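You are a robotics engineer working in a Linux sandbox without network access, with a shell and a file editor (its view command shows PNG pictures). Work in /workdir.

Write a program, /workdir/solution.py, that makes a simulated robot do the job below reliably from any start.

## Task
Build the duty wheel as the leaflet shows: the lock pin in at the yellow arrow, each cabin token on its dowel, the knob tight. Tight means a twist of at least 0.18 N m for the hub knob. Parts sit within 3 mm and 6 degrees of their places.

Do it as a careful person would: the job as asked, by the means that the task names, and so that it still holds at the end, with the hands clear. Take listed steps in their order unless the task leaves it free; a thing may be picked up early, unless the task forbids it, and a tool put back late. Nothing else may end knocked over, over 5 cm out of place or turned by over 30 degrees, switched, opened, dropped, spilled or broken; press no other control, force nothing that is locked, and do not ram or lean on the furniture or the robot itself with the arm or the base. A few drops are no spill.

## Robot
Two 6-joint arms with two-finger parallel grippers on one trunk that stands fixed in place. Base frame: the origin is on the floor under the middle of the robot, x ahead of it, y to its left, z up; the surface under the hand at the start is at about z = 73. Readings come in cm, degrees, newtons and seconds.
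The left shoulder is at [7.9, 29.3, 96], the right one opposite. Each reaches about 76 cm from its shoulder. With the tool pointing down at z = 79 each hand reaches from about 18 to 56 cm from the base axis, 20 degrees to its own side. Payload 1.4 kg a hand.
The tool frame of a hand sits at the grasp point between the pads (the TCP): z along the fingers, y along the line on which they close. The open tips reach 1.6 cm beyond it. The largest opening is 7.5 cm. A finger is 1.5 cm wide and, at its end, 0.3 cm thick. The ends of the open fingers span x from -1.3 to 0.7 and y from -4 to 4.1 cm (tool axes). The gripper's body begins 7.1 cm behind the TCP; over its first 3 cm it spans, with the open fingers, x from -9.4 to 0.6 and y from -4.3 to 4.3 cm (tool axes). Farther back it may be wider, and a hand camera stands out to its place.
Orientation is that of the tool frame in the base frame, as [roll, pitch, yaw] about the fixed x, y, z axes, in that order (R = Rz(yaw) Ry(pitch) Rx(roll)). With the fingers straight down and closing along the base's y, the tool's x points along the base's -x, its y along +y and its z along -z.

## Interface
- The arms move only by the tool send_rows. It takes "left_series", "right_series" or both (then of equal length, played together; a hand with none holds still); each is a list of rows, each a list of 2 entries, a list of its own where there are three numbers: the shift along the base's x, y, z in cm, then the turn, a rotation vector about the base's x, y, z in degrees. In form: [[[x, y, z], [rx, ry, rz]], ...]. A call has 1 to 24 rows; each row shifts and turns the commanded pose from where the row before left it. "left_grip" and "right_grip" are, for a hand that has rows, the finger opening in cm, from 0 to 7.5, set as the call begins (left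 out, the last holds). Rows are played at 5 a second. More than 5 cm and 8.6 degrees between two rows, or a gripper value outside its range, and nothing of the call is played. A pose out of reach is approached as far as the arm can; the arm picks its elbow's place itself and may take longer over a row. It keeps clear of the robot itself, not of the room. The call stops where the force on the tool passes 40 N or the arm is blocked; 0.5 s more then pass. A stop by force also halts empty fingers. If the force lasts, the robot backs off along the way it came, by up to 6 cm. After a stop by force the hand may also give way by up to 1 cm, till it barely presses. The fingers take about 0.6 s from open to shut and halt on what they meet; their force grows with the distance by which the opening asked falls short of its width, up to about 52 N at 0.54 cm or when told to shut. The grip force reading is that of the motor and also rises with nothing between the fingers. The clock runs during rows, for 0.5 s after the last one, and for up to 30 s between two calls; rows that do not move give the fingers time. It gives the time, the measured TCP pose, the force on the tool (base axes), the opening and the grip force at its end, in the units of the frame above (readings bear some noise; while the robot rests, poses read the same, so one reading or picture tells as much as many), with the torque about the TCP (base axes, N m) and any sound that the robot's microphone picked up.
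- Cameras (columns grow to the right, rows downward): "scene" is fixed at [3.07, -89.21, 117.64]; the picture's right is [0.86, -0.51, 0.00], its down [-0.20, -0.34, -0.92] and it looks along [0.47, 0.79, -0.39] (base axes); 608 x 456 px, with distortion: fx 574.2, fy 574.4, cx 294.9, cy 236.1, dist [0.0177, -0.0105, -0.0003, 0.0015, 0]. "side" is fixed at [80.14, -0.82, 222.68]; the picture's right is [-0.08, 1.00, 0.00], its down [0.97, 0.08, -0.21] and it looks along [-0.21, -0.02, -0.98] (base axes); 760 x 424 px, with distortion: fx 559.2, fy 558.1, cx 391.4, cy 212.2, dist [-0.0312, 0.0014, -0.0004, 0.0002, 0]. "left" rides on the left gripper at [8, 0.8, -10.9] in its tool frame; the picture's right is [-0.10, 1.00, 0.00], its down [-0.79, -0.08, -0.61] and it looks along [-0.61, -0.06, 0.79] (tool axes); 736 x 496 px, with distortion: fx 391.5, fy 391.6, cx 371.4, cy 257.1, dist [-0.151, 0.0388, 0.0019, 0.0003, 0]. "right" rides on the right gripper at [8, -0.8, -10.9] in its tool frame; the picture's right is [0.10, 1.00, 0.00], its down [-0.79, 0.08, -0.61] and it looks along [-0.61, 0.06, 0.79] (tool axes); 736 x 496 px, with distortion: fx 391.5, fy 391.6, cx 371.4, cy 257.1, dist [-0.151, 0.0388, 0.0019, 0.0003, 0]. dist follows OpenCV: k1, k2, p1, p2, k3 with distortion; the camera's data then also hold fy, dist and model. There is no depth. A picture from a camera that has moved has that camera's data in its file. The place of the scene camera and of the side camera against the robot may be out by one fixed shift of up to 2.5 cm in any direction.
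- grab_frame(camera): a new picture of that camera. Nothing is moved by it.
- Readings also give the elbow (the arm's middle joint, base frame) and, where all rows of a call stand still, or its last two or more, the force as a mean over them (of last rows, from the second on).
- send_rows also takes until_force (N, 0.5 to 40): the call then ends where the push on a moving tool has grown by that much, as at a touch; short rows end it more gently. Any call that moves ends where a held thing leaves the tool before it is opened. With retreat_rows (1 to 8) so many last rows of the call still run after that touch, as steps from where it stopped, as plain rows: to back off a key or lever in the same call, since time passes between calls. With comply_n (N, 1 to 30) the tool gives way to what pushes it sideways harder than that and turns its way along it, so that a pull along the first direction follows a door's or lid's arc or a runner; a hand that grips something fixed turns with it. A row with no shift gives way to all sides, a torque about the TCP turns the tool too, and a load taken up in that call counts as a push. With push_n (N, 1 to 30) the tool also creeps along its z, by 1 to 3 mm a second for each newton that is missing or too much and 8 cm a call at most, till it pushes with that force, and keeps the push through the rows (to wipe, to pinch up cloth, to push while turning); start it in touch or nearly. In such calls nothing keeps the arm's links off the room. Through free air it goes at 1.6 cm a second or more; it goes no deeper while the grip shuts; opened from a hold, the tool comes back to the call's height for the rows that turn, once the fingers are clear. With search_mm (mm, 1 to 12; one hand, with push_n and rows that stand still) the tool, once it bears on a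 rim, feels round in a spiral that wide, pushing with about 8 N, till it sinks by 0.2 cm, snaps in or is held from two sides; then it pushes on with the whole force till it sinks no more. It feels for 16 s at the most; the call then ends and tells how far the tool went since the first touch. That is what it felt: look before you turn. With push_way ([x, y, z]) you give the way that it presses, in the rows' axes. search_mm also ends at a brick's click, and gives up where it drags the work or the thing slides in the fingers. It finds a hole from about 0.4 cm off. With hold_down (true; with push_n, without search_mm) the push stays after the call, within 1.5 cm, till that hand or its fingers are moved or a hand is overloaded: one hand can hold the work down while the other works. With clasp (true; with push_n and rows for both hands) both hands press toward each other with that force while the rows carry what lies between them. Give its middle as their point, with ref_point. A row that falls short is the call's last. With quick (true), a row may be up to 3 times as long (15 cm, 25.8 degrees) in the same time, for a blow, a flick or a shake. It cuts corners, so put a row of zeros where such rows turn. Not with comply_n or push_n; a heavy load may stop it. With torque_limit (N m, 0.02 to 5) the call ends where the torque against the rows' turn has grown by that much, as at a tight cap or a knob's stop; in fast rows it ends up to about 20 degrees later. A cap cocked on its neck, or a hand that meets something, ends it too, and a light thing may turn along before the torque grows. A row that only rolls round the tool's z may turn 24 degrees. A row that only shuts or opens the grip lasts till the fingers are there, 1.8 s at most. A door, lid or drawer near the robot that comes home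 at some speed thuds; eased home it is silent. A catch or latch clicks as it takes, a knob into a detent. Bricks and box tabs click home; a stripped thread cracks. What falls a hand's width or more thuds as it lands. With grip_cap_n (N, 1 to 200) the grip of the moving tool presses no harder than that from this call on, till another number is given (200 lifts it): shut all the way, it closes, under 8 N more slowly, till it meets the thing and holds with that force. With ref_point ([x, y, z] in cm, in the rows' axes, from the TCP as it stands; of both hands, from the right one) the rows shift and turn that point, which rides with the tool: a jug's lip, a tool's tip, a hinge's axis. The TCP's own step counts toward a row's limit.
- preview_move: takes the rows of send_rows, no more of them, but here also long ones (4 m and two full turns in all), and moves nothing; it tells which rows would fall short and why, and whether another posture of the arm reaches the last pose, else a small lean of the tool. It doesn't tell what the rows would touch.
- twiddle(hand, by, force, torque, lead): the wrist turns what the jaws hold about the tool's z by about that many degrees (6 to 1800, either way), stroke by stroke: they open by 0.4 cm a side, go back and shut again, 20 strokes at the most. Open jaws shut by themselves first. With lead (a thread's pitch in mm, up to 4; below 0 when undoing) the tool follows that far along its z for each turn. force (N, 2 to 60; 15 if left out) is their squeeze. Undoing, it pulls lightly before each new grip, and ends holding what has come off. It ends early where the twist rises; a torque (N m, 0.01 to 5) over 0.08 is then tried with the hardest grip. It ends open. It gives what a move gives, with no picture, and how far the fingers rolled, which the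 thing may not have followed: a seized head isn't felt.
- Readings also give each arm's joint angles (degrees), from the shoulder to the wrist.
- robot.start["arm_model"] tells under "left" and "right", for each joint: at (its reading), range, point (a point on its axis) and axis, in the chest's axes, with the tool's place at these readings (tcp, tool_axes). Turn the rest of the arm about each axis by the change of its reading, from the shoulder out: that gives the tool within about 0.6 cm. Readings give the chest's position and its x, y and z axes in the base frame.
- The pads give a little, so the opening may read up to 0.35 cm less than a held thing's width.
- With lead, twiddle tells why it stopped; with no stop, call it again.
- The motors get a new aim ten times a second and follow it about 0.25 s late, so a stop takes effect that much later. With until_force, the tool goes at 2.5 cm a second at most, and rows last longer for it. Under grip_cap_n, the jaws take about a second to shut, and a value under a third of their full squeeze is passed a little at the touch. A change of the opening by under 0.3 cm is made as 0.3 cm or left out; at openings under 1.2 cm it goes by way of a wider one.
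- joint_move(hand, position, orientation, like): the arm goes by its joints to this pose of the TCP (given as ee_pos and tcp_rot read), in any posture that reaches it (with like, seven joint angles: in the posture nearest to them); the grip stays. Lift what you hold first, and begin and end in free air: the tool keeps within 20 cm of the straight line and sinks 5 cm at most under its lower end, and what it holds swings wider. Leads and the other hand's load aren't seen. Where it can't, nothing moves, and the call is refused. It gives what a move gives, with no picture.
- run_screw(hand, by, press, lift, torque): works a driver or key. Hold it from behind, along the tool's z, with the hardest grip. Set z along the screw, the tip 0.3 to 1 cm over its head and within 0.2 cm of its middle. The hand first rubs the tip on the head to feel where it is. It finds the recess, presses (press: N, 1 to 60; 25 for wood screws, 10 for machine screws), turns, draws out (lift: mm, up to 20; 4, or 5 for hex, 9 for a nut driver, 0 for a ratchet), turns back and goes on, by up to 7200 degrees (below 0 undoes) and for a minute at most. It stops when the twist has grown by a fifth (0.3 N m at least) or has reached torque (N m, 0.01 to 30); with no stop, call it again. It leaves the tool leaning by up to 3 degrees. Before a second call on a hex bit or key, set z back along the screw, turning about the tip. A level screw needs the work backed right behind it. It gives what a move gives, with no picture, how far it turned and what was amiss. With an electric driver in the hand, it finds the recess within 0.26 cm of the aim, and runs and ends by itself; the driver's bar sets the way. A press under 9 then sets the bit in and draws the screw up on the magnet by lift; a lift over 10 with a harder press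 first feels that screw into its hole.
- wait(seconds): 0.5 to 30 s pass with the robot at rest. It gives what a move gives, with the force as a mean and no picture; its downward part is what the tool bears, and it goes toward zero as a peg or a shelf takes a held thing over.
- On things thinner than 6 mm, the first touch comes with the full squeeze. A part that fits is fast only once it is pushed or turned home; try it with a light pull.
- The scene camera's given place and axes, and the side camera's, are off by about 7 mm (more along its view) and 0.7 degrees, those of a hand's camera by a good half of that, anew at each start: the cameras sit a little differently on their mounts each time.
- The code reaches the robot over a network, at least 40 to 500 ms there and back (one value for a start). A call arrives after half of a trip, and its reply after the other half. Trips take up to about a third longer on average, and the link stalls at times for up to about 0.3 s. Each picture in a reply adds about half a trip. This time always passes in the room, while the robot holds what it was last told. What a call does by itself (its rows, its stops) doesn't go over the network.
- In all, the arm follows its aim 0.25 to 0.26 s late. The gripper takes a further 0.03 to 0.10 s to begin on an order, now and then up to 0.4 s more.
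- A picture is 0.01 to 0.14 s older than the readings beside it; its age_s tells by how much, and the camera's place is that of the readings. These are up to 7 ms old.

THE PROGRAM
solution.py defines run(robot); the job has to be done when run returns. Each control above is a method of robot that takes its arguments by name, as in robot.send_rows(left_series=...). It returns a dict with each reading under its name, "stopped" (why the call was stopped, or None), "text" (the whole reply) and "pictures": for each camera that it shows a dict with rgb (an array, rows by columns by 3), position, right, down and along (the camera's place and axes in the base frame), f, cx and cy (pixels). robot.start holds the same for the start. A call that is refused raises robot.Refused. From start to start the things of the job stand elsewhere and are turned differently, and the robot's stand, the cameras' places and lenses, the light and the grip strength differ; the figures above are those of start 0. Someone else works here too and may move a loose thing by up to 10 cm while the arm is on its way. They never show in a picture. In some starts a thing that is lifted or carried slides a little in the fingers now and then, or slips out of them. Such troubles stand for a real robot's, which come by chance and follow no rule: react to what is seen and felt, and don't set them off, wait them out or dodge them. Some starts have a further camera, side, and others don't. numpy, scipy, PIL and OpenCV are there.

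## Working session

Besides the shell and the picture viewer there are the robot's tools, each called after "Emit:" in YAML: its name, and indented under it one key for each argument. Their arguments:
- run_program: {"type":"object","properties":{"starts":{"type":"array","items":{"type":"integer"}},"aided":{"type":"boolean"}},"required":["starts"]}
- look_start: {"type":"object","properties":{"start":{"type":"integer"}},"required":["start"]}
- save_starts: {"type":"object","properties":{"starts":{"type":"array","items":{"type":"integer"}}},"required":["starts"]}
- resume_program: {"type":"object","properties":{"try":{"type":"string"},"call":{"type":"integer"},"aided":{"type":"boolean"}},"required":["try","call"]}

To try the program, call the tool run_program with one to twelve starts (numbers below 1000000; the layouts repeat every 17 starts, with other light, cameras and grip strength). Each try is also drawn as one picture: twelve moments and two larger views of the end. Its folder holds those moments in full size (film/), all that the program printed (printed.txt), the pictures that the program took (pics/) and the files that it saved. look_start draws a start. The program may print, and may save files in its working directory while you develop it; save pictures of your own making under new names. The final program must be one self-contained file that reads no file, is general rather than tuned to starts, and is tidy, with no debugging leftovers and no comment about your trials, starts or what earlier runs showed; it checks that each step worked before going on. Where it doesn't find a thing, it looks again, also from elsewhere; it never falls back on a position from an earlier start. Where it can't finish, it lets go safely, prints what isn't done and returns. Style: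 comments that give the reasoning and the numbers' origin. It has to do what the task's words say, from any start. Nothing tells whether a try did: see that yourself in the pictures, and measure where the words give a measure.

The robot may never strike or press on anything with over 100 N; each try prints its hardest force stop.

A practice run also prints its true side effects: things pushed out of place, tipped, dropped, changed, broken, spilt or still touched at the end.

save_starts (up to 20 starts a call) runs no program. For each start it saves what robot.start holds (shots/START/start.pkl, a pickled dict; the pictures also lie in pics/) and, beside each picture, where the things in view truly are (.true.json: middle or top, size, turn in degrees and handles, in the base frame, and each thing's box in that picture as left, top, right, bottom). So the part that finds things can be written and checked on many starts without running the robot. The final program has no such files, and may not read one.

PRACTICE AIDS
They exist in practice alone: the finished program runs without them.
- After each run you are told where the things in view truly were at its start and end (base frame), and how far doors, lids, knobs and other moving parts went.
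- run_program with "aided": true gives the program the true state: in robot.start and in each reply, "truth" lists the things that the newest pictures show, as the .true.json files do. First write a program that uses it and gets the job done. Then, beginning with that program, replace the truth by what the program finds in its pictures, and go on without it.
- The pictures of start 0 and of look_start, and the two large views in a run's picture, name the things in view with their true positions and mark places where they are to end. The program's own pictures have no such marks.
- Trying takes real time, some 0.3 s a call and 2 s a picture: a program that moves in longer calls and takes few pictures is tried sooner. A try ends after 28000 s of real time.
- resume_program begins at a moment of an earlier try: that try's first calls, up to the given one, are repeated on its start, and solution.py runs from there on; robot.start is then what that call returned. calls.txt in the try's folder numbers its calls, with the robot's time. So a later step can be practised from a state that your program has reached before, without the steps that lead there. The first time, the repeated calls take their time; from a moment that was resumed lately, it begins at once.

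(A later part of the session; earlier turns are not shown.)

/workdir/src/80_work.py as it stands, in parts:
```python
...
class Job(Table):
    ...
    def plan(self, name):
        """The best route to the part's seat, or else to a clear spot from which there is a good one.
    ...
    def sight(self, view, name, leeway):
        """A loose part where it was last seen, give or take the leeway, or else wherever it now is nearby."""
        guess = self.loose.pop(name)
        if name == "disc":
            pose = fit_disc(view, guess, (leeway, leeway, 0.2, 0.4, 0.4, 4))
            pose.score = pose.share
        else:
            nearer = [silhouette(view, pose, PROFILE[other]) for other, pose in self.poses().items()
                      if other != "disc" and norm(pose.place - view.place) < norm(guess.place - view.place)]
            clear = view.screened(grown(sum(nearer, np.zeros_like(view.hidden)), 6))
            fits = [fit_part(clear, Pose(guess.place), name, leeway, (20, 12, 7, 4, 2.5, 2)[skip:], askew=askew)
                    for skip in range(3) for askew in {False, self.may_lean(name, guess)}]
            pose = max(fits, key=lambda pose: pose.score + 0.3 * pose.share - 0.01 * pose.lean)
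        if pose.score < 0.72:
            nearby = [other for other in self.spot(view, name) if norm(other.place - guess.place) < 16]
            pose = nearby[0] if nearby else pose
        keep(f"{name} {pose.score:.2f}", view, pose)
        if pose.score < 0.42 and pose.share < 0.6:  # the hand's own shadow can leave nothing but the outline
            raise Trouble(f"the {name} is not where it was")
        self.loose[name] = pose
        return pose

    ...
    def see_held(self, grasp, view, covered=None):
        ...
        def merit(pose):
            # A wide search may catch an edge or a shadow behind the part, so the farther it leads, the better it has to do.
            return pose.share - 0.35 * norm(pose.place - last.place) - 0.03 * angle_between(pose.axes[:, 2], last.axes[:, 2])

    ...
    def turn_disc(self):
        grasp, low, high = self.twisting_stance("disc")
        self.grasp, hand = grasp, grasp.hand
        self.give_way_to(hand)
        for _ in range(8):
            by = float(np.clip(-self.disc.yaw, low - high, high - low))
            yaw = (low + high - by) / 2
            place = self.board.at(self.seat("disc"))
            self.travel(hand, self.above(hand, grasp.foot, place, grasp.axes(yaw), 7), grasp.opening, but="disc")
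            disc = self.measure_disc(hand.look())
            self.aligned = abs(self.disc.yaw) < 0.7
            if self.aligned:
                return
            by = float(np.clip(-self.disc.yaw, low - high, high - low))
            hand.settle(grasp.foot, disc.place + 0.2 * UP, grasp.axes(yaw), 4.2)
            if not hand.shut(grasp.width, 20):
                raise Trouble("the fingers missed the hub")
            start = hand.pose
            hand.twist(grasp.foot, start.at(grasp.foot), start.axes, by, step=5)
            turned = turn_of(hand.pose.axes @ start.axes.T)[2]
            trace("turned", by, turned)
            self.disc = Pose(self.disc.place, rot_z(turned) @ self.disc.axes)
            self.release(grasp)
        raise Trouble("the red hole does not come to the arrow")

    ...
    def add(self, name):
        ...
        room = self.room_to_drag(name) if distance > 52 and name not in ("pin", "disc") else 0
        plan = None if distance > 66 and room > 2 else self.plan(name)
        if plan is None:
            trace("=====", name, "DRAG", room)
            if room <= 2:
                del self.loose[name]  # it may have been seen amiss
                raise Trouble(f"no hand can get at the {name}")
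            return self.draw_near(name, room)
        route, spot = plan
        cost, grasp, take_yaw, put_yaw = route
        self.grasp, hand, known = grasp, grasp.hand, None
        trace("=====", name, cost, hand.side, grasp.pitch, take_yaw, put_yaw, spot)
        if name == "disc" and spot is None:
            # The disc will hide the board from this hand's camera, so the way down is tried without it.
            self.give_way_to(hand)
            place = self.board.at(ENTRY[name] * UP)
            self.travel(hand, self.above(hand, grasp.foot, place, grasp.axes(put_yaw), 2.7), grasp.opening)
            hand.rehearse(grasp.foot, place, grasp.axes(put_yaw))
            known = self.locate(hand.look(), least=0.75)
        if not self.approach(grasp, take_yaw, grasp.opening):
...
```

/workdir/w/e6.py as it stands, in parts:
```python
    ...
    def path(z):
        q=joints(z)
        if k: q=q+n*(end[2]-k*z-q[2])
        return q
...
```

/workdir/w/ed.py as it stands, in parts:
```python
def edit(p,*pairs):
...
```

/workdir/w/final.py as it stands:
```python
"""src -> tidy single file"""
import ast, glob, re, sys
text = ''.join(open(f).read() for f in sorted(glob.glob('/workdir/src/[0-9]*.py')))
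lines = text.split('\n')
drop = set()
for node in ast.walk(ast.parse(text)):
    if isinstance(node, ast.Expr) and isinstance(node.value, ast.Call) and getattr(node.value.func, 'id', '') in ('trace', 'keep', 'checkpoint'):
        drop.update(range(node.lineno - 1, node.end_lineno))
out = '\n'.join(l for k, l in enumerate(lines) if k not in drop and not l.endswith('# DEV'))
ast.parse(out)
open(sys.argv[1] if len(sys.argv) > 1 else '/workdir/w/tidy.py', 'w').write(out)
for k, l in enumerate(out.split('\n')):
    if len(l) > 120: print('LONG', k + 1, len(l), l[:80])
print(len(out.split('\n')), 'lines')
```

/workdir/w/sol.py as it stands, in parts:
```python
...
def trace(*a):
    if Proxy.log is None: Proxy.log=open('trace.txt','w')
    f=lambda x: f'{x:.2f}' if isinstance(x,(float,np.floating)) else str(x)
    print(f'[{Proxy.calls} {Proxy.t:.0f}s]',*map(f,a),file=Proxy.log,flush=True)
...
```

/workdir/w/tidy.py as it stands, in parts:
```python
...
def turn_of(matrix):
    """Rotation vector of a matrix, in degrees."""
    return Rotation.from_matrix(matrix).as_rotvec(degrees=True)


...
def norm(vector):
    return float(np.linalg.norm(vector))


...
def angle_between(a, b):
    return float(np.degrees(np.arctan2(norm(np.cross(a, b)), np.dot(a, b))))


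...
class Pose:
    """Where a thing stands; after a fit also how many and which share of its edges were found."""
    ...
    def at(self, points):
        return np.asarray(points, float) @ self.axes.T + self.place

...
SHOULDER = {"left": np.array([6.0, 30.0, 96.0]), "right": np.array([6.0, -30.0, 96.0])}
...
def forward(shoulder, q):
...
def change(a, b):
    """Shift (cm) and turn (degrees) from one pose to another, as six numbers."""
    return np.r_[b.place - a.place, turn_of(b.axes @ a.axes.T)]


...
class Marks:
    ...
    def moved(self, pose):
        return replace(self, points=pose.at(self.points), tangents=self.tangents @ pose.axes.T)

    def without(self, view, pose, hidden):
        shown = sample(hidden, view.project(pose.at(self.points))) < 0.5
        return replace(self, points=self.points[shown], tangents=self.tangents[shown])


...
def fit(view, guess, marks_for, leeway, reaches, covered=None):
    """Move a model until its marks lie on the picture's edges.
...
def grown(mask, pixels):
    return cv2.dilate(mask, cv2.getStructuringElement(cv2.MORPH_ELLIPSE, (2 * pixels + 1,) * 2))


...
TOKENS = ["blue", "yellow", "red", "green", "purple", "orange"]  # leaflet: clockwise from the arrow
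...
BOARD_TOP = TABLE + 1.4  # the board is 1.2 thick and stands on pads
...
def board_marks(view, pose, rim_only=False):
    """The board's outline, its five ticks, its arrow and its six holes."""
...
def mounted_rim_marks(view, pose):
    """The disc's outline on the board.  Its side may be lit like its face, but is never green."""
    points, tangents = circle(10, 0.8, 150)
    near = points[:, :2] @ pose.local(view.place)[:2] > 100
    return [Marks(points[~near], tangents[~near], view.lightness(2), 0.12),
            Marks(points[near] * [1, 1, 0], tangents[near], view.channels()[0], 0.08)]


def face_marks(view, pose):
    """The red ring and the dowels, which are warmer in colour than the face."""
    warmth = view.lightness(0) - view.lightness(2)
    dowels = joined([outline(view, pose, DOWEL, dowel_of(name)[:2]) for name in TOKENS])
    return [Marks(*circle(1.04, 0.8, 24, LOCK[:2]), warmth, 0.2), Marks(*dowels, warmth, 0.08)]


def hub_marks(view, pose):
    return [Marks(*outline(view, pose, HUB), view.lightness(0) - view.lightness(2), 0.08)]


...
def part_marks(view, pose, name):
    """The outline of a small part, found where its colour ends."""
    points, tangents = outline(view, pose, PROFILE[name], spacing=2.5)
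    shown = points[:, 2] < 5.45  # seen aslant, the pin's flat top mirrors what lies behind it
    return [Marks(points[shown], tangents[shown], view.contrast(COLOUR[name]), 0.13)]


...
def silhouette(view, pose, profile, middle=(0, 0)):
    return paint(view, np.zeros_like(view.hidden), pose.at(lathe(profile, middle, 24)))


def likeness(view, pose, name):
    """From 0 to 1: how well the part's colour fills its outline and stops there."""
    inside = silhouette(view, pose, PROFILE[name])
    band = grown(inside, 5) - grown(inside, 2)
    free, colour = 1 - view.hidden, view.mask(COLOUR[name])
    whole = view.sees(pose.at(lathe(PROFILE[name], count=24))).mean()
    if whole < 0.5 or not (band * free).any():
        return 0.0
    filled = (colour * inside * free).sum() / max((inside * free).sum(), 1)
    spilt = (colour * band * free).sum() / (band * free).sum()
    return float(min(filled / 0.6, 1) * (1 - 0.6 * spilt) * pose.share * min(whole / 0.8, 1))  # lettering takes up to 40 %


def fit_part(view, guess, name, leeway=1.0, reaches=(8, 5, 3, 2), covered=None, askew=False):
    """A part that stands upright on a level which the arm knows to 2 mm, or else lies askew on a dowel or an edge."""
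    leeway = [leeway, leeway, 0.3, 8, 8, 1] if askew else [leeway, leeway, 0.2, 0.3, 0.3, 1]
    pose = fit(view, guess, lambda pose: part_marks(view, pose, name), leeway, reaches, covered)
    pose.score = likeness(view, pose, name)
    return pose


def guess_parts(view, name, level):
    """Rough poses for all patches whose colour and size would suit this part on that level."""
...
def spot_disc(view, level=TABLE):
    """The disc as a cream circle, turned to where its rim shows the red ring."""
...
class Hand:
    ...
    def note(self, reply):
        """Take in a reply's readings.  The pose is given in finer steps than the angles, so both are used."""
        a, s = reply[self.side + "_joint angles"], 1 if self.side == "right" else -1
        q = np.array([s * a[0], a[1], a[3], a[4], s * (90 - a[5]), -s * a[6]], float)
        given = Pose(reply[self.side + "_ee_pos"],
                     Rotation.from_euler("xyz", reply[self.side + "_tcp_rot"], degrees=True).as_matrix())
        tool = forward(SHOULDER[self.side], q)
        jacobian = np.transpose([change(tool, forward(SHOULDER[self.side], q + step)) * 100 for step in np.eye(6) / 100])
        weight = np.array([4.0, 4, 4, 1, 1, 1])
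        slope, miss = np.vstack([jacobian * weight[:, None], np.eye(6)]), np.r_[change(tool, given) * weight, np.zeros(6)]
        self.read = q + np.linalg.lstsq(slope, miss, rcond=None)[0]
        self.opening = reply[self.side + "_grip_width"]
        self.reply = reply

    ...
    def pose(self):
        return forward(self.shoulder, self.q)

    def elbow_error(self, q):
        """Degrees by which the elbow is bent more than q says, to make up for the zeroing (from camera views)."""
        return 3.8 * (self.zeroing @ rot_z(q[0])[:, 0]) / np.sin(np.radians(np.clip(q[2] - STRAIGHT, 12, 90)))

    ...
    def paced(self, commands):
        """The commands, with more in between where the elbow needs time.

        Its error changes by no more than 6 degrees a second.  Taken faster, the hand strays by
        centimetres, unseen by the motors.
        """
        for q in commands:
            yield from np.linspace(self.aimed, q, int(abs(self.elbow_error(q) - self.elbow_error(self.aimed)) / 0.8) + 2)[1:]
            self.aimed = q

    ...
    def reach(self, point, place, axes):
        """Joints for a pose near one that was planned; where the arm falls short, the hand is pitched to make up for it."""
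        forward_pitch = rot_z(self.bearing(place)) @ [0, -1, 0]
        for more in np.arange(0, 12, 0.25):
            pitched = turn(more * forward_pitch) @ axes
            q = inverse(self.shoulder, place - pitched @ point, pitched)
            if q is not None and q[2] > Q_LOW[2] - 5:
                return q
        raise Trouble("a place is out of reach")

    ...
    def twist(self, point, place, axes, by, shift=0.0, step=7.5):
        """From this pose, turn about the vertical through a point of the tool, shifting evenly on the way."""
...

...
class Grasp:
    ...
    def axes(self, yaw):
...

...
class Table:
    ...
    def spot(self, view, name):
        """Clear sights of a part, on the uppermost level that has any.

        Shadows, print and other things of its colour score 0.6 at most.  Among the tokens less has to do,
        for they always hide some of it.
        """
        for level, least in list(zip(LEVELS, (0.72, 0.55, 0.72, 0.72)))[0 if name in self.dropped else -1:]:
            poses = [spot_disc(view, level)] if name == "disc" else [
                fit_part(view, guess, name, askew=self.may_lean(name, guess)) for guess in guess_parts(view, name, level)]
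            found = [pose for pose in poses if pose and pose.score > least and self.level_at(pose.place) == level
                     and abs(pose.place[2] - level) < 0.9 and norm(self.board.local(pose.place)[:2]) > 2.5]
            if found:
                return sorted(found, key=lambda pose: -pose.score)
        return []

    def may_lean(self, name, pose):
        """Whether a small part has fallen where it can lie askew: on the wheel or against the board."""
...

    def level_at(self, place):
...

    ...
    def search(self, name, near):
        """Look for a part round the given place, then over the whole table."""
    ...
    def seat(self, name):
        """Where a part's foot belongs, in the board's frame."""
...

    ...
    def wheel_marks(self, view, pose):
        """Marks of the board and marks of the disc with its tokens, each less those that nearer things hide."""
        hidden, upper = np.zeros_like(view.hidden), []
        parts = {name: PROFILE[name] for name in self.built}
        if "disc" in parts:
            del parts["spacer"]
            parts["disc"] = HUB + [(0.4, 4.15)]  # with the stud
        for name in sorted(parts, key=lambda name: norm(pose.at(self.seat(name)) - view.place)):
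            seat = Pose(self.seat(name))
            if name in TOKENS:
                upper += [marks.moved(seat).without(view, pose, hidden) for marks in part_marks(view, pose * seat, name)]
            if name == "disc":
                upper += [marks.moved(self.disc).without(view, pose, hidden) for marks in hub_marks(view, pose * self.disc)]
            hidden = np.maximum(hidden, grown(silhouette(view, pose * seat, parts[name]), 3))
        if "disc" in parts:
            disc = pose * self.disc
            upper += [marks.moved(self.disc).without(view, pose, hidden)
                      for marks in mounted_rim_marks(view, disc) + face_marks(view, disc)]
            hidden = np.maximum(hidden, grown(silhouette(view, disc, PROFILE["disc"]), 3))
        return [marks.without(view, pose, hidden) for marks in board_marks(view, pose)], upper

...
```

View /workdir/w/a.png

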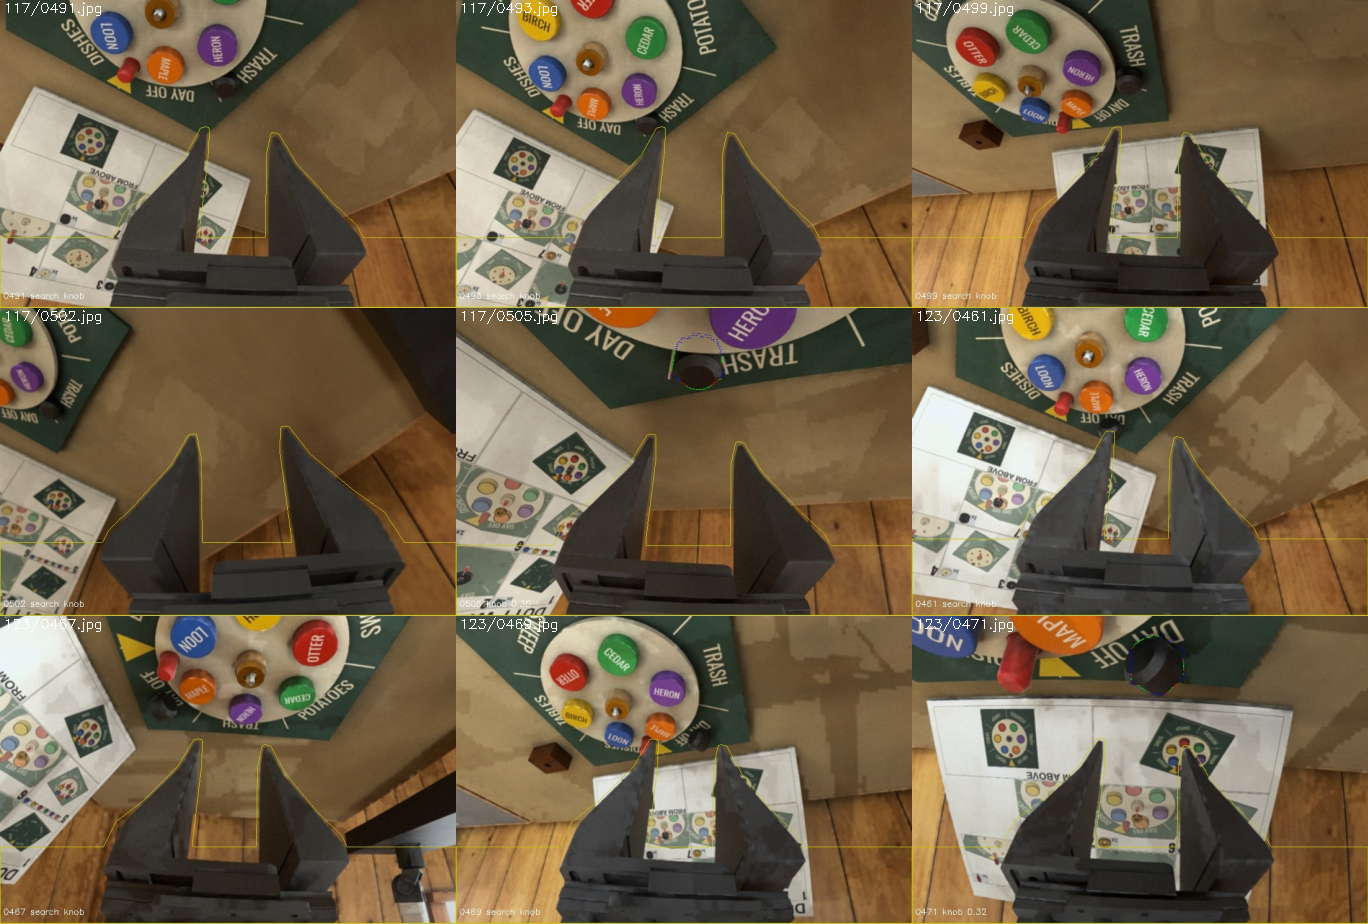

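```bash
cd /workdir; python - <<'E'
import glob,re,collections
lifts=collections.Counter(); slips=[]; n=0
for f in sorted(glob.glob('runs/*/trace.txt')):
    name=None; t=open(f).read().split('\n'); n+=1
    for k,l in enumerate(t):
        m=re.search(r'===== (\w+)',l)
        if m: name=m.group(1)
        if re.search(r'\] grip ',l) and name and 'near' in t[k-1]: lifts[name]+=1
        if 'left the tool' in l or 'slipped' in l: slips.append((f.split('/')[1],name,l[:110],t[k-1][:60]))
print(n,lifts)
for s in slips: print(s)
E
```

```text
114 Counter({'blue': 78, 'red': 77, 'spacer': 76, 'green': 76, 'disc': 75, 'knob': 75, 'purple': 71, 'yellow': 70, 'pin': 69, 'orange': 64, 'collar': 62})
('036_start74', 'disc', '[88 209s] TROUBLE the right arm was stopped: stopped in row 8 (right hand): the held thing left the tool; the ', '[86 204s] grip 3.13 40.70')
('036_start74', 'green', '[215 480s] TROUBLE the left arm was stopped: stopped in row 8 (left hand): the held thing left the tool; the c', '[214 477s] grip 4.06 41.20')
('039_start74', None, 'stopped in row 8 (left hand): the held thing left the tool; the commanded pose is now the measured one', 'chest axes: [[1.0, 0.0, 0.0], [0.0, 1.0, 0.0], [0.0, 0.0, 1.')
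('040_start93', 'disc', '[89 216s] TROUBLE the right arm was stopped: stopped in row 8 (right hand): the held thing left the tool; the ', '[88 214s] grip 3.13 41.20')
('040_start94', 'knob', '[315 723s] TROUBLE the left arm was stopped: stopped in row 8 (left hand): the held thing left the tool; the c', '[314 721s] grip 3.29 49.90')
('041_start101', 'spacer', '[63 151s] TROUBLE the right arm was stopped: stopped in row 8 (right hand): the held thing left the tool; the ', '[62 148s] grip 4.78 44.00')
('041_start102', 'collar', '[339 757s] TROUBLE the left arm was stopped: stopped in row 8 (left hand): the held thing left the tool; the c', '[337 752s] grip 2.66 40.70')
('041_start112', 'spacer', '[61 137s] TROUBLE the left arm was stopped: stopped in row 8 (left hand): the held thing left the tool; the co', '[60 134s] grip 4.84 42.00')
('050_start117', 'orange', '[371 813s] TROUBLE the right arm was stopped: stopped in row 6 (right hand): the held thing left the tool; the', '[370 811s]   held [-0.08  0.02 -0.06] up [-0.67  1.12] 1.00 ')
```

```bash
cd /workdir; python - <<'E'
import sys; sys.path.insert(0,'w')
from ed import edit
edit('src/30_things.py',
('''    return float(min(filled / 0.6, 1) * (1 - 0.6 * spilt) * pose.share * min(whole / 0.8, 1))  # lettering takes up to 40 %
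''','''    # A token's lettering takes up to 40 % of its colour away.
    return float(min(filled / 0.6, 1) * (1 - 0.6 * spilt) * pose.share * min(whole / 0.8, 1))
'''))
edit('src/40_hand.py',
(('        jacobian = np.transpose','        self.opening = reply'),
'''        jacobian = 100 * np.transpose([change(tool, forward(SHOULDER[self.side], q + e)) for e in np.eye(6) / 100])
        weight = np.array([4.0, 4, 4, 1, 1, 1])  # by the steps in which places and angles are given
        slope = np.vstack([jacobian * weight[:, None], np.eye(6)])
        self.read = q + np.linalg.lstsq(slope, np.r_[change(tool, given) * weight, np.zeros(6)], rcond=None)[0]
'''),
('''            yield from np.linspace(self.aimed, q, int(abs(self.elbow_error(q) - self.elbow_error(self.aimed)) / 0.8) + 2)[1:]
''','''            rows = int(abs(self.elbow_error(q) - self.elbow_error(self.aimed)) / 0.8) + 1
            yield from np.linspace(self.aimed, q, rows + 1)[1:]
'''),
('''"""Joints for a pose near one that was planned; where the arm falls short, the hand is pitched to make up for it."""''',
 '''"""Joints for a pose near a planned one; where the arm falls short, the hand is pitched to make up for it."""'''))
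edit('src/70_job.py',
('''            poses = [spot_disc(view, level)] if name == "disc" else [
                fit_part(view, guess, name, askew=self.may_lean(name, guess)) for guess in guess_parts(view, name, level)]
''','''            if name == "disc":
                poses = [spot_disc(view, level)]
            else:
                poses = [fit_part(view, guess, name, askew=self.may_lean(name, guess))
                         for guess in guess_parts(view, name, level)]
'''),
(('''            seat = Pose(self.seat(name))
            if name in TOKENS:''','''            hidden = np.maximum(hidden, grown(silhouette(view, pose * seat'''),
'''            seat = Pose(self.seat(name))
            if name in TOKENS:
                upper += shown(part_marks(view, pose * seat, name), seat)
            if name == "disc":
                upper += shown(hub_marks(view, pose * self.disc), self.disc)
'''),
('''            upper += [marks.moved(self.disc).without(view, pose, hidden)
                      for marks in mounted_rim_marks(view, disc) + face_marks(view, disc)]
''','''            upper += shown(mounted_rim_marks(view, disc) + face_marks(view, disc), self.disc)
'''),
('''        hidden, upper = np.zeros_like(view.hidden), []
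        parts =''','''        def shown(all_marks, frame):
            return [marks.moved(frame).without(view, pose, hidden) for marks in all_marks]

        hidden, upper = np.zeros_like(view.hidden), []
        parts ='''),
('''        return [marks.without(view, pose, hidden) for marks in board_marks(view, pose)], upper''',
 '''        return shown(board_marks(view, pose), Pose([0, 0, 0])), upper'''))
edit('src/80_work.py',
(('''            # A wide search may catch an edge or a shadow behind''','''
        if name == "disc":
            best = fit_disc'''),
'''            # A wide search may catch an edge or shadow behind the part; the farther it leads, the better it must fit.
            swung = angle_between(pose.axes[:, 2], last.axes[:, 2])
            return pose.share - 0.35 * norm(pose.place - last.place) - 0.03 * swung
'''),
('''                start = hand.pose
                hand.twist(point, start.at(point), start.axes, turn_of(to @ start.axes.T)[2], place + shift - start.at(point))
''','''                start, axes = hand.pose.at(point), hand.pose.axes
                hand.twist(point, start, axes, turn_of(to @ axes.T)[2], place + shift - start)
'''),
('''        route, spot = plan
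        cost, grasp, take_yaw, put_yaw = route
''','''        (_, grasp, take_yaw, put_yaw), spot = plan
'''),
('''trace("=====", name, cost,''','''trace("=====", name, plan[0][0],'''),
('''                      if other != "disc" and norm(pose.place - view.place) < norm(guess.place - view.place)]
''','''                      if norm(pose.place - view.place) < norm(guess.place - view.place)
                      and (other != "disc" or self.level_at(guess.place) == BOARD_TOP)]
'''))
E
python w/final.py; python w/lint.py w/tidy.py; bash w/build.sh w/e4.py; (python w/mock.py 3 | tail -5)
```

```text
2023 lines
The knob was tightened to a reading of 0.45 N m.
The duty wheel is built.
3 t=831 not placed: [] events {'knob tight': 17} real 53s
```

Emit:
run_program:
  starts: [126,127,128,129,130,131,132,133,134,135,136,137]

```text
start 126: the program ran to its end; ended at 1001 s after 430 calls; force stops 0; side effects: none; picture: runs/051_start126/film.png
truly, at the start (base frame, cm): duty board middle [47.7, 5.2, 76.2], turned -1.0 degrees; spacer ring middle [61.4, 30.1, 73.4], turned 75.0 degrees; brass collar middle [40.0, 27.4, 73.4], turned 3.0 degrees; dowel disc middle [27.6, -29.8, 74.2], turned 31.0 degrees; lock pin middle [56.9, -17.4, 75.7], turned 80.0 degrees; blue cabin token middle [39.1, 38.2, 73.7], turned -91.0 degrees; yellow cabin token middle [47.3, 26.2, 73.7], turned -97.0 degrees; red cabin token middle [37.9, 46.9, 73.7], turned 121.0 degrees; green cabin token middle [26.4, 23.6, 73.7], turned -66.0 degrees; purple cabin token middle [49.1, 49.1, 73.7], turned -73.0 degrees; orange cabin token middle [51.1, 37.4, 73.7], turned -102.0 degrees; hub knob middle [56.5, 45.4, 74.1], turned 49.0 degrees; pin holder middle [62.5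, -18.0, 74.6], turned -90.0 degrees
truly, at the end (base frame, cm): duty board middle [47.6, 5.3, 76.2], turned -1.0 degrees; spacer ring middle [47.6, 5.2, 74.8], turned 43.0 degrees; brass collar middle [47.6, 5.3, 78.1], turned -24.0 degrees; dowel disc middle [47.7, 5.3, 76.5], turned 0.0 degrees; lock pin middle [47.7, 13.8, 76.2], turned 116.0 degrees; blue cabin token middle [50.9, 11.0, 76.8], turned -128.0 degrees; yellow cabin token middle [54.2, 5.3, 76.8], turned -120.0 degrees; red cabin token middle [51.0, -0.4, 76.8], turned 57.0 degrees; green cabin token middle [44.4, -0.4, 76.8], turned -38.0 degrees; purple cabin token middle [41.0, 5.3, 76.8], turned -135.0 degrees; orange cabin token middle [44.3, 11.0, 76.8], turned -89.0 degrees; hub knob middle [47.6, 5.3, 79.6], turned -24.0 degrees
The knob was tightened to a reading of 0.39 N m.
The duty wheel is built.

start 127: the program ran to its end; ended at 1103 s after 491 calls; force stops 0; side effects: none; picture: runs/051_start127/film.png
truly, at the start (base frame, cm): duty board middle [50.6, -2.5, 76.2], turned -91.0 degrees; spacer ring middle [55.6, 21.0, 73.4], turned 154.0 degrees; brass collar middle [69.1, 25.1, 73.4], turned 99.0 degrees; dowel disc middle [43.7, -38.1, 74.2], turned 153.0 degrees; lock pin middle [71.2, -25.6, 75.7], turned -64.0 degrees; blue cabin token middle [22.8, 28.7, 73.7], turned -33.0 degrees; yellow cabin token middle [47.2, 19.7, 73.7], turned -165.0 degrees; red cabin token middle [29.2, 36.0, 73.7], turned 94.0 degrees; green cabin token middle [26.1, 18.5, 73.7], turned -152.0 degrees; purple cabin token middle [40.4, 42.2, 73.7], turned 169.0 degrees; orange cabin token middle [48.1, 31.0, 73.7], turned 156.0 degrees; hub knob middle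 [59.4, 33.4, 74.1], turned -12.0 degrees
truly, at the end (base frame, cm): duty board middle [50.5, -2.4, 76.2], turned -91.0 degrees; spacer ring middle [50.5, -2.3, 74.8], turned 127.0 degrees; brass collar middle [50.5, -2.3, 78.1], turned 67.0 degrees; dowel disc middle [50.4, -2.3, 76.5], turned -92.0 degrees; lock pin middle [59.0, -2.6, 76.2], turned -39.0 degrees; blue cabin token middle [56.0, -5.9, 76.8], turned -102.0 degrees; yellow cabin token middle [50.2, -8.9, 76.8], turned 167.0 degrees; red cabin token middle [44.6, -5.4, 76.8], turned 4.0 degrees; green cabin token middle [44.8, 1.2, 76.8], turned -128.0 degrees; purple cabin token middle [50.6, 4.3, 76.8], turned 115.0 degrees; orange cabin token middle [56.3, 0.8, 76.8], turned 122.0 degrees; hub knob middle [50.5, -2.4, 79.6], turned -74.0 degrees
Trouble: the blue has been moved.
The knob was tightened to a reading of 0.45 N m.
The duty wheel is built.

start 128: the program ran to its end; ended at 927 s after 442 calls; force stops 0; side effects: none; picture: runs/051_start128/film.png
truly, at the start (base frame, cm): duty board middle [52.4, -1.6, 76.2], turned -88.0 degrees; spacer ring middle [56.2, 26.1, 73.4], turned 134.0 degrees; brass collar middle [66.7, 19.3, 73.4], turned -75.0 degrees; dowel disc middle [35.8, -35.4, 74.2], turned 102.0 degrees; lock pin middle [59.5, -26.4, 76.3], turned -15.0 degrees; blue cabin token middle [31.2, 24.0, 73.7], turned -81.0 degrees; yellow cabin token middle [46.2, 21.7, 73.7], turned 117.0 degrees; red cabin token middle [20.9, 38.7, 73.7], turned -81.0 degrees; green cabin token middle [24.1, 4.8, 73.7], turned -141.0 degrees; purple cabin token middle [56.1, 40.2, 73.7], turned -147.0 degrees; orange cabin token middle [43.2, 30.1, 73.7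], turned -40.0 degrees; hub knob middle [64.7, 26.8, 74.1], turned -92.0 degrees; pin holder middle [55.7, -25.1, 74.6], turned -69.0 degrees
truly, at the end (base frame, cm): duty board middle [52.1, -1.4, 76.2], turned -88.0 degrees; spacer ring middle [52.2, -1.4, 74.8], turned 104.0 degrees; brass collar middle [52.2, -1.4, 78.1], turned -99.0 degrees; dowel disc middle [52.1, -1.4, 76.5], turned -88.0 degrees; lock pin middle [60.7, -1.1, 76.2], turned 9.0 degrees; blue cabin token middle [57.9, -4.5, 76.8], turned -120.0 degrees; yellow cabin token middle [52.4, -8.1, 76.8], turned 88.0 degrees; red cabin token middle [46.5, -5.0, 76.8], turned 170.0 degrees; green cabin token middle [46.3, 1.6, 76.8], turned -103.0 degrees; purple cabin token middle [51.8, 5.2, 76.8], turned 172.0 degrees; orange cabin token middle [57.8, 2.1, 76.8], turned -69.0 degrees; hub knob middle [52.1, -1.4, 79.6], turned -146.0 degrees; pin holder middle [55.5, -25.2, 74.6], turned -72.0 degrees
The knob was tightened to a reading of 0.42 N m.
The duty wheel is built.

start 129: the program ran to its end; ended at 883 s after 422 calls; force stops 0; side effects: none; picture: runs/051_start129/film.png
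truly, at the start (base frame, cm): duty board middle [52.5, 4.0, 76.2], turned -90.0 degrees; spacer ring middle [30.2, 30.3, 73.4], turned -33.0 degrees; brass collar middle [46.8, 40.6, 73.4], turned -109.0 degrees; dowel disc middle [40.8, -26.8, 74.2], turned 34.0 degrees; lock pin middle [60.2, -29.6, 75.7], turned -173.0 degrees; blue cabin token middle [40.3, 32.9, 73.7], turned -80.0 degrees; yellow cabin token middle [52.6, 26.2, 73.7], turned -80.0 degrees; red cabin token middle [30.1, 44.1, 73.7], turned 57.0 degrees; green cabin token middle [27.4, 18.4, 73.7], turned -179.0 degrees; purple cabin token middle [52.9, 43.0, 73.7], turned -168.0 degrees; orange cabin token middle [55.5, 34.1, 73.7], turned 152.0 degrees; hub knob middle [65.3, 38.9, 74.1], turned -153.0 degrees; pin holder middle [62.5, -18.0, 74.6], turned -90.0 degrees
truly, at the end (base frame, cm): duty board middle [52.3, 4.3, 76.2], turned -90.0 degrees; brass collar middle [52.3, 4.3, 78.1], turned -155.0 degrees; dowel disc middle [52.3, 4.3, 76.5], turned -91.0 degrees; lock pin middle [61.0, 4.2, 76.2], turned -139.0 degrees; blue cabin token middle [58.0, 0.8, 76.8], turned -96.0 degrees; yellow cabin token middle [52.3, -2.4, 76.8], turned -110.0 degrees; red cabin token middle [46.6, 1.1, 76.8], turned -22.0 degrees; green cabin token middle [46.7, 7.6, 76.8], turned 161.0 degrees; purple cabin token middle [52.5, 10.8, 76.8], turned 151.0 degrees; orange cabin token middle [58.1, 7.5, 76.8], turned 124.0 degrees; hub knob middle [52.3, 4.3, 79.6], turned 151.0 degrees
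The knob was tightened to a reading of 0.45 N m.
The duty wheel is built.

start 130: the program ran to its end; ended at 1338 s after 584 calls; force stops 0; side effects: none; picture: runs/051_start130/film.png
truly, at the start (base frame, cm): duty board middle [57.5, -6.0, 76.2], turned -90.0 degrees; spacer ring middle [33.2, 1.7, 73.4], turned 17.0 degrees; brass collar middle [33.6, 8.9, 73.4], turned -120.0 degrees; dowel disc middle [51.9, -45.3, 74.2], turned -162.0 degrees; lock pin middle [75.7, -14.7, 75.7], turned -70.0 degrees; blue cabin token middle [43.2, 23.3, 73.7], turned -110.0 degrees; yellow cabin token middle [50.9, 15.3, 73.7], turned -153.0 degrees; red cabin token middle [27.9, 32.2, 73.7], turned -84.0 degrees; green cabin token middle [36.3, 16.1, 73.7], turned 171.0 degrees; purple cabin token middle [60.3, 42.9, 73.7], turned 166.0 degrees; orange cabin token middle [58.5, 19.5, 73.7], turned -177.0 degrees; hub knob middle [46.8, 30.7, 74.1], turned 130.0 degrees
truly, at the end (base frame, cm): duty board middle [57.2, -6.0, 76.2], turned -90.0 degrees; spacer ring middle [57.2, -6.0, 74.8], turned -7.0 degrees; brass collar middle [57.2, -6.0, 78.1], turned -149.0 degrees; dowel disc middle [57.2, -6.0, 76.5], turned -89.0 degrees; lock pin middle [65.8, -5.9, 76.2], turned -26.0 degrees; blue cabin token middle [63.0, -9.2, 76.8], turned -144.0 degrees; yellow cabin token middle [57.3, -12.6, 76.8], turned -171.0 degrees; red cabin token middle [51.6, -9.4, 76.8], turned 168.0 degrees; green cabin token middle [51.4, -2.8, 76.8], turned 145.0 degrees; purple cabin token middle [57.1, 0.6, 76.8], turned 123.0 degrees; orange cabin token middle [62.9, -2.6, 76.8], turned 163.0 degrees; hub knob middle [57.2, -6.0, 79.6], turned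 69.0 degrees
Trouble: the disc is not where it was.
Trouble: the board is not where it was.
Trouble: the board is not where it was.
The knob was tightened to a reading of 0.45 N m.
The duty wheel is built.

start 131: the program ran to its end; ended at 1161 s after 448 calls; force stops 0; side effects: none; picture: runs/051_start131/film.png
truly, at the start (base frame, cm): duty board middle [49.2, -0.1, 76.2], turned -4.0 degrees; spacer ring middle [63.3, 28.0, 73.4], turned -83.0 degrees; brass collar middle [59.6, 20.3, 73.4], turned -110.0 degrees; dowel disc middle [41.9, -33.0, 74.2], turned -24.0 degrees; lock pin middle [60.8, -25.8, 76.3], turned -94.0 degrees; blue cabin token middle [32.6, 20.5, 73.7], turned -73.0 degrees; yellow cabin token middle [52.1, 20.4, 73.7], turned 32.0 degrees; red cabin token middle [25.7, 36.7, 73.7], turned -46.0 degrees; green cabin token middle [36.2, 30.9, 73.7], turned 25.0 degrees; purple cabin token middle [47.3, 45.2, 73.7], turned 168.0 degrees; orange cabin token middle [50.6, 31.2, 73.7], turned -60.0 degrees; hub knob middle [56.4, 38.9, 74.1], turned 156.0 degrees
truly, at the end (base frame, cm): duty board middle [49.2, -0.1, 76.2], turned -4.0 degrees; spacer ring middle [49.2, -0.1, 74.8], turned -116.0 degrees; brass collar middle [49.2, 0.0, 78.1], turned -139.0 degrees; dowel disc middle [49.2, -0.1, 76.5], turned -3.0 degrees; lock pin middle [49.7, 8.4, 76.2], turned -55.0 degrees; blue cabin token middle [52.8, 5.4, 76.8], turned -79.0 degrees; yellow cabin token middle [55.8, -0.4, 76.8], turned 13.0 degrees; red cabin token middle [52.2, -6.0, 76.8], turned -153.0 degrees; green cabin token middle [45.7, -5.7, 76.8], turned -21.0 degrees; purple cabin token middle [42.6, 0.2, 76.8], turned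 107.0 degrees; orange cabin token middle [46.2, 5.8, 76.8], turned -54.0 degrees; hub knob middle [49.2, -0.1, 79.6], turned 83.0 degrees
Trouble: the left arm was stopped: stopped in row 7 (left hand): the held thing left the tool; the commanded pose is now the measured one.
The knob was tightened to a reading of 0.48 N m.
The duty wheel is built.

start 132: the program ran to its end; ended at 989 s after 467 calls; force stops 0; side effects: none; picture: runs/051_start132/film.png
truly, at the start (base frame, cm): duty board middle [51.8, -5.4, 76.2], turned -92.0 degrees; spacer ring middle [59.2, 23.5, 73.4], turned -14.0 degrees; brass collar middle [22.5, 2.9, 73.4], turned 167.0 degrees; dowel disc middle [48.7, -45.4, 74.2], turned 17.0 degrees; lock pin middle [74.2, -33.6, 75.7], turned 121.0 degrees; blue cabin token middle [31.9, 17.0, 73.7], turned -98.0 degrees; yellow cabin token middle [51.1, 14.4, 73.7], turned -94.0 degrees; red cabin token middle [43.6, 44.3, 73.7], turned 169.0 degrees; green cabin token middle [39.1, 17.8, 73.7], turned -122.0 degrees; purple cabin token middle [38.0, 28.5, 73.7], turned -64.0 degrees; orange cabin token middle [50.6, 25.9, 73.7], turned -61.0 degrees; hub knob middle [62.8, 34.5, 74.1], turned -111.0 degrees; pin holder middle [62.5, -28.0, 74.6], turned -90.0 degrees
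truly, at the end (base frame, cm): duty board middle [51.7, -5.3, 76.2], turned -92.0 degrees; brass collar middle [51.7, -5.4, 78.1], turned 32.0 degrees; dowel disc middle [51.7, -5.3, 76.5], turned -91.0 degrees; lock pin middle [60.3, -5.6, 76.2], turned 178.0 degrees; blue cabin token middle [57.3, -8.8, 76.8], turned -137.0 degrees; yellow cabin token middle [51.6, -11.9, 76.8], turned -119.0 degrees; red cabin token middle [45.9, -8.5, 76.8], turned 102.0 degrees; green cabin token middle [46.1, -1.9, 76.8], turned -141.0 degrees; purple cabin token middle [51.9, 1.3, 76.8], turned -95.0 degrees; orange cabin token middle [57.6, -2.1, 76.8], turned -88.0 degrees; hub knob middle [51.7, -5.3, 79.6], turned -170.0 degrees
The knob was tightened to a reading of 0.40 N m.
The duty wheel is built.

start 133: the program ran to its end; ended at 1344 s after 505 calls; force stops 0; side effects: none; picture: runs/051_start133/film.png
truly, at the start (base frame, cm): duty board middle [52.5, -6.0, 76.2], turned -90.0 degrees; spacer ring middle [64.6, 29.8, 73.4], turned -145.0 degrees; brass collar middle [24.2, 7.6, 73.4], turned 168.0 degrees; dowel disc middle [48.0, -35.5, 74.2], turned -20.0 degrees; lock pin middle [67.8, -24.2, 75.7], turned -129.0 degrees; blue cabin token middle [38.4, 26.7, 73.7], turned 126.0 degrees; yellow cabin token middle [51.9, 15.2, 73.7], turned -53.0 degrees; red cabin token middle [45.0, 35.8, 73.7], turned -133.0 degrees; green cabin token middle [32.3, 14.3, 73.7], turned 14.0 degrees; purple cabin token middle [55.3, 31.7, 73.7], turned 124.0 degrees; orange cabin token middle [46.4, 24.3, 73.7], turned -31.0 degrees; hub knob middle [61.6, 17.0, 74.1], turned -87.0 degrees; pin holder middle [62.5, -28.0, 74.6], turned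 -90.0 degrees
truly, at the end (base frame, cm): duty board middle [52.5, -5.9, 76.2], turned -90.0 degrees; spacer ring middle [52.5, -5.9, 74.8], turned 177.0 degrees; brass collar middle [52.5, -5.9, 78.1], turned 119.0 degrees; dowel disc middle [52.5, -5.9, 76.5], turned -91.0 degrees; lock pin middle [61.1, -5.9, 76.2], turned -113.0 degrees; blue cabin token middle [58.2, -9.3, 76.8], turned 67.0 degrees; yellow cabin token middle [52.5, -12.5, 76.8], turned -80.0 degrees; red cabin token middle [46.8, -9.1, 76.8], turned 172.0 degrees; green cabin token middle [46.8, -2.5, 76.8], turned -13.0 degrees; purple cabin token middle [52.6, 0.7, 76.8], turned 88.0 degrees; orange cabin token middle [58.3, -2.6, 76.8], turned -56.0 degrees; hub knob middle [52.5, -5.9, 79.6], turned -136.0 degrees
The knob was tightened to a reading of 0.51 N m.
The duty wheel is built.

start 134: the program ran to its end; ended at 1136 s after 544 calls; force stops 0; side effects: none; picture: runs/051_start134/film.png
truly, at the start (base frame, cm): duty board middle [51.0, -11.4, 76.2], turned -94.0 degrees; spacer ring middle [24.2, 5.9, 73.4], turned -4.0 degrees; brass collar middle [41.9, 17.4, 73.4], turned 107.0 degrees; dowel disc middle [42.3, -42.7, 74.2], turned 62.0 degrees; lock pin middle [70.3, -15.9, 75.7], turned 172.0 degrees; blue cabin token middle [31.5, 9.4, 73.7], turned 72.0 degrees; yellow cabin token middle [62.7, 11.9, 73.7], turned 162.0 degrees; red cabin token middle [36.5, 24.6, 73.7], turned 30.0 degrees; green cabin token middle [46.1, 10.4, 73.7], turned -144.0 degrees; purple cabin token middle [53.0, 38.4, 73.7], turned -93.0 degrees; orange cabin token middle [54.7, 15.4, 73.7], turned -69.0 degrees; hub knob middle [56.7, 22.2, 74.1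], turned 9.0 degrees; pin holder middle [62.5, -33.0, 74.6], turned -90.0 degrees
truly, at the end (base frame, cm): duty board middle [50.8, -11.4, 76.2], turned -94.0 degrees; spacer ring middle [50.8, -11.4, 74.8], turned 8.0 degrees; brass collar middle [50.8, -11.5, 78.1], turned 75.0 degrees; dowel disc middle [50.8, -11.4, 76.5], turned -95.0 degrees; lock pin middle [59.4, -12.1, 76.2], turned 177.0 degrees; blue cabin token middle [56.2, -15.2, 76.8], turned 27.0 degrees; yellow cabin token middle [50.3, -18.0, 76.8], turned 96.0 degrees; red cabin token middle [44.9, -14.2, 76.8], turned -10.0 degrees; green cabin token middle [45.4, -7.7, 76.8], turned -164.0 degrees; purple cabin token middle [51.3, -4.9, 76.8], turned -141.0 degrees; orange cabin token middle [56.7, -8.6, 76.8], turned -161.0 degrees; hub knob middle [50.8, -11.4, 79.6], turned -44.0 degrees
Trouble: the right arm was stopped: stopped in row 8 (right hand): the held thing left the tool; the commanded pose is now the measured one.
The knob was tightened to a reading of 0.40 N m.
The duty wheel is built.

start 135: the program ran to its end; ended at 994 s after 468 calls; force stops 0; side effects: none; picture: runs/051_start135/film.png
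truly, at the start (base frame, cm): duty board middle [37.5, -15.7, 76.2], turned 98.0 degrees; spacer ring middle [64.1, 0.3, 73.4], turned -133.0 degrees; brass collar middle [32.6, 15.8, 73.4], turned 122.0 degrees; dowel disc middle [44.8, -51.1, 74.2], turned -166.0 degrees; lock pin middle [64.9, -20.9, 75.7], turned 96.0 degrees; blue cabin token middle [51.9, 25.5, 73.7], turned -132.0 degrees; yellow cabin token middle [53.7, 7.6, 73.7], turned -72.0 degrees; red cabin token middle [26.4, 24.6, 73.7], turned 49.0 degrees; green cabin token middle [32.9, 9.6, 73.7], turned -99.0 degrees; purple cabin token middle [55.5, 36.6, 73.7], turned -108.0 degrees; orange cabin token middle [40.8, 11.2, 73.7], turned -161.0 degrees; hub knob middle [68.9, 29.7, 74.1], turned -101.0 degrees; pin holder middle [62.5, -33.0, 74.6], turned -90.0 degrees
truly, at the end (base frame, cm): duty board middle [37.6, -15.5, 76.2], turned 98.0 degrees; spacer ring middle [37.6, -15.4, 74.8], turned -135.0 degrees; brass collar middle [37.6, -15.4, 78.1], turned 85.0 degrees; dowel disc middle [37.6, -15.4, 76.5], turned 98.0 degrees; lock pin middle [29.0, -16.6, 76.2], turned 143.0 degrees; blue cabin token middle [31.5, -13.0, 76.8], turned 146.0 degrees; yellow cabin token middle [36.6, -8.9, 76.8], turned -98.0 degrees; red cabin token middle [42.7, -11.4, 76.8], turned 6.0 degrees; green cabin token middle [43.7, -17.9, 76.8], turned -137.0 degrees; purple cabin token middle [38.6, -22.0, 76.8], turned -175.0 degrees; orange cabin token middle [32.4, -19.6, 76.8], turned 154.0 degrees; hub knob middle [37.6, -15.5, 79.6], turned 176.0 degrees
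The knob was tightened to a reading of 0.42 N m.
The duty wheel is built.

start 136: the program ran to its end; ended at 1085 s after 495 calls; force stops 0; side effects: none; picture: runs/051_start136/film.png
truly, at the start (base frame, cm): duty board middle [58.4, -7.9, 76.2], turned -89.0 degrees; spacer ring middle [76.3, 38.5, 73.4], turned 67.0 degrees; brass collar middle [60.7, 11.9, 73.4], turned -41.0 degrees; dowel disc middle [48.6, -40.0, 74.2], turned 155.0 degrees; lock pin middle [65.2, -39.7, 75.7], turned -122.0 degrees; blue cabin token middle [42.1, 24.1, 73.7], turned -107.0 degrees; yellow cabin token middle [51.4, 14.2, 73.7], turned 142.0 degrees; red cabin token middle [32.9, 30.6, 73.7], turned -29.0 degrees; green cabin token middle [32.8, 10.3, 73.7], turned 84.0 degrees; purple cabin token middle [47.4, 34.0, 73.7], turned 19.0 degrees; orange cabin token middle [42.3, 14.8, 73.7], turned -143.0 degrees; hub knob middle [58.6, 30.4, 74.1], turned -72.0 degrees; pin holder middle [67.5, -28.0, 74.6], turned -90.0 degrees
truly, at the end (base frame, cm): duty board middle [58.3, -7.9, 76.2], turned -89.0 degrees; spacer ring middle [58.3, -7.9, 74.8], turned 28.0 degrees; brass collar middle [58.4, -7.9, 78.1], turned -60.0 degrees; dowel disc middle [58.3, -7.9, 76.5], turned -89.0 degrees; lock pin middle [66.9, -7.8, 76.2], turned -98.0 degrees; blue cabin token middle [64.1, -11.2, 76.8], turned -178.0 degrees; yellow cabin token middle [58.4, -14.5, 76.8], turned 113.0 degrees; red cabin token middle [52.7, -11.3, 76.8], turned -103.0 degrees; green cabin token middle [52.6, -4.6, 76.8], turned 54.0 degrees; purple cabin token middle [58.3, -1.4, 76.8], turned -20.0 degrees; orange cabin token middle [64.0, -4.6, 76.8], turned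 174.0 degrees; hub knob middle [58.3, -7.9, 79.6], turned -130.0 degrees
The knob was tightened to a reading of 0.40 N m.
The duty wheel is built.

start 137: the program ran to its end; ended at 1132 s after 462 calls; force stops 0; side effects: none; picture: runs/051_start137/film.png
truly, at the start (base frame, cm): duty board middle [52.7, 2.6, 76.2], turned -91.0 degrees; spacer ring middle [73.7, 32.6, 73.4], turned 6.0 degrees; brass collar middle [32.5, 27.2, 73.4], turned 87.0 degrees; dowel disc middle [37.3, -33.7, 74.2], turned 74.0 degrees; lock pin middle [55.0, -27.4, 75.7], turned 79.0 degrees; blue cabin token middle [21.6, 30.7, 73.7], turned 139.0 degrees; yellow cabin token middle [47.1, 24.9, 73.7], turned -80.0 degrees; red cabin token middle [42.8, 41.1, 73.7], turned 168.0 degrees; green cabin token middle [31.4, 12.2, 73.7], turned -136.0 degrees; purple cabin token middle [65.3, 41.0, 73.7], turned 123.0 degrees; orange cabin token middle [54.9, 23.6, 73.7], turned -94.0 degrees; hub knob middle [57.0, 48.8, 74.1], turned -147.0 degrees; pin holder middle [62.5, -18.0, 74.6], turned -90.0 degrees
truly, at the end (base frame, cm): duty board middle [52.7, 2.8, 76.2], turned -91.0 degrees; spacer ring middle [52.7, 2.8, 74.8], turned -20.0 degrees; brass collar middle [52.7, 2.8, 78.1], turned 62.0 degrees; dowel disc middle [52.7, 2.8, 76.5], turned -92.0 degrees; lock pin middle [61.3, 2.5, 76.2], turned 108.0 degrees; blue cabin token middle [58.3, -0.7, 76.8], turned 75.0 degrees; yellow cabin token middle [52.4, -3.8, 76.8], turned -112.0 degrees; red cabin token middle [46.9, -0.3, 76.8], turned 111.0 degrees; green cabin token middle [47.1, 6.3, 76.8], turned -131.0 degrees; purple cabin token middle [53.0, 9.3, 76.8], turned 89.0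 degrees; orange cabin token middle [58.5, 5.9, 76.8], turned -111.0 degrees; hub knob middle [52.7, 2.8, 79.6], turned 149.0 degrees
The knob was tightened to a reading of 0.44 N m.
The duty wheel is built.
```

```bash
cd /workdir; ls runs | tail -13; grep -c "MISSED" runs/051_*/trace.txt | tr '\n' ' '; echo; grep -c "ROCK" runs/051_*/trace.txt | tr '\n' ' '; echo; grep -n "TROUBLE\|moved\|DRAG" runs/051_*/trace.txt | cut -c1-200
```

```text
050_start125
051_start126
051_start127
051_start128
051_start129
051_start130
051_start131
051_start132
051_start133
051_start134
051_start135
051_start136
051_start137
runs/051_start126/trace.txt:2 runs/051_start127/trace.txt:0 runs/051_start128/trace.txt:3 runs/051_start129/trace.txt:2 runs/051_start130/trace.txt:5 runs/051_start131/trace.txt:0 runs/051_start132/trace.txt:1 runs/051_start133/trace.txt:2 runs/051_start134/trace.txt:7 runs/051_start135/trace.txt:9 runs/051_start136/trace.txt:3 runs/051_start137/trace.txt:0 
runs/051_start126/trace.txt:0 runs/051_start127/trace.txt:0 runs/051_start128/trace.txt:0 runs/051_start129/trace.txt:0 runs/051_start130/trace.txt:0 runs/051_start131/trace.txt:0 runs/051_start132/trace.txt:3 runs/051_start133/trace.txt:0 runs/051_start134/trace.txt:0 runs/051_start135/trace.txt:0 runs/051_start136/trace.txt:1 runs/051_start137/trace.txt:0 
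runs/051_start127/trace.txt:83:[168 386s] TROUBLE the blue has been moved
runs/051_start130/trace.txt:26:[86 207s] TROUBLE the disc is not where it was
runs/051_start130/trace.txt:74:[152 348s] TROUBLE the board is not where it was
runs/051_start130/trace.txt:99:[199 453s] TROUBLE the board is not where it was
runs/051_start131/trace.txt:159:[274 684s] TROUBLE the left arm was stopped: stopped in row 7 (left hand): the held thing left the tool; the commanded pose is now the measured one
runs/051_start133/trace.txt:25:[85 216s] moved disc [ 48.04 -35.52  73.03] [ 43.06 -33.49  72.8 ]
runs/051_start134/trace.txt:71:[147 295s] TROUBLE the right arm was stopped: stopped in row 8 (right hand): the held thing left the tool; the commanded pose is now the measured one
runs/051_start136/trace.txt:7:[54 117s] ===== spacer DRAG 7
runs/051_start136/trace.txt:85:[165 353s] moved blue [42.23 24.22 72.96] [47.89 22.8  73.08]
runs/051_start136/trace.txt:162:[275 596s] moved collar [60.94 11.72 72.96] [59.25 12.85 72.8 ]
runs/051_start137/trace.txt:7:[54 124s] ===== spacer DRAG 7
```

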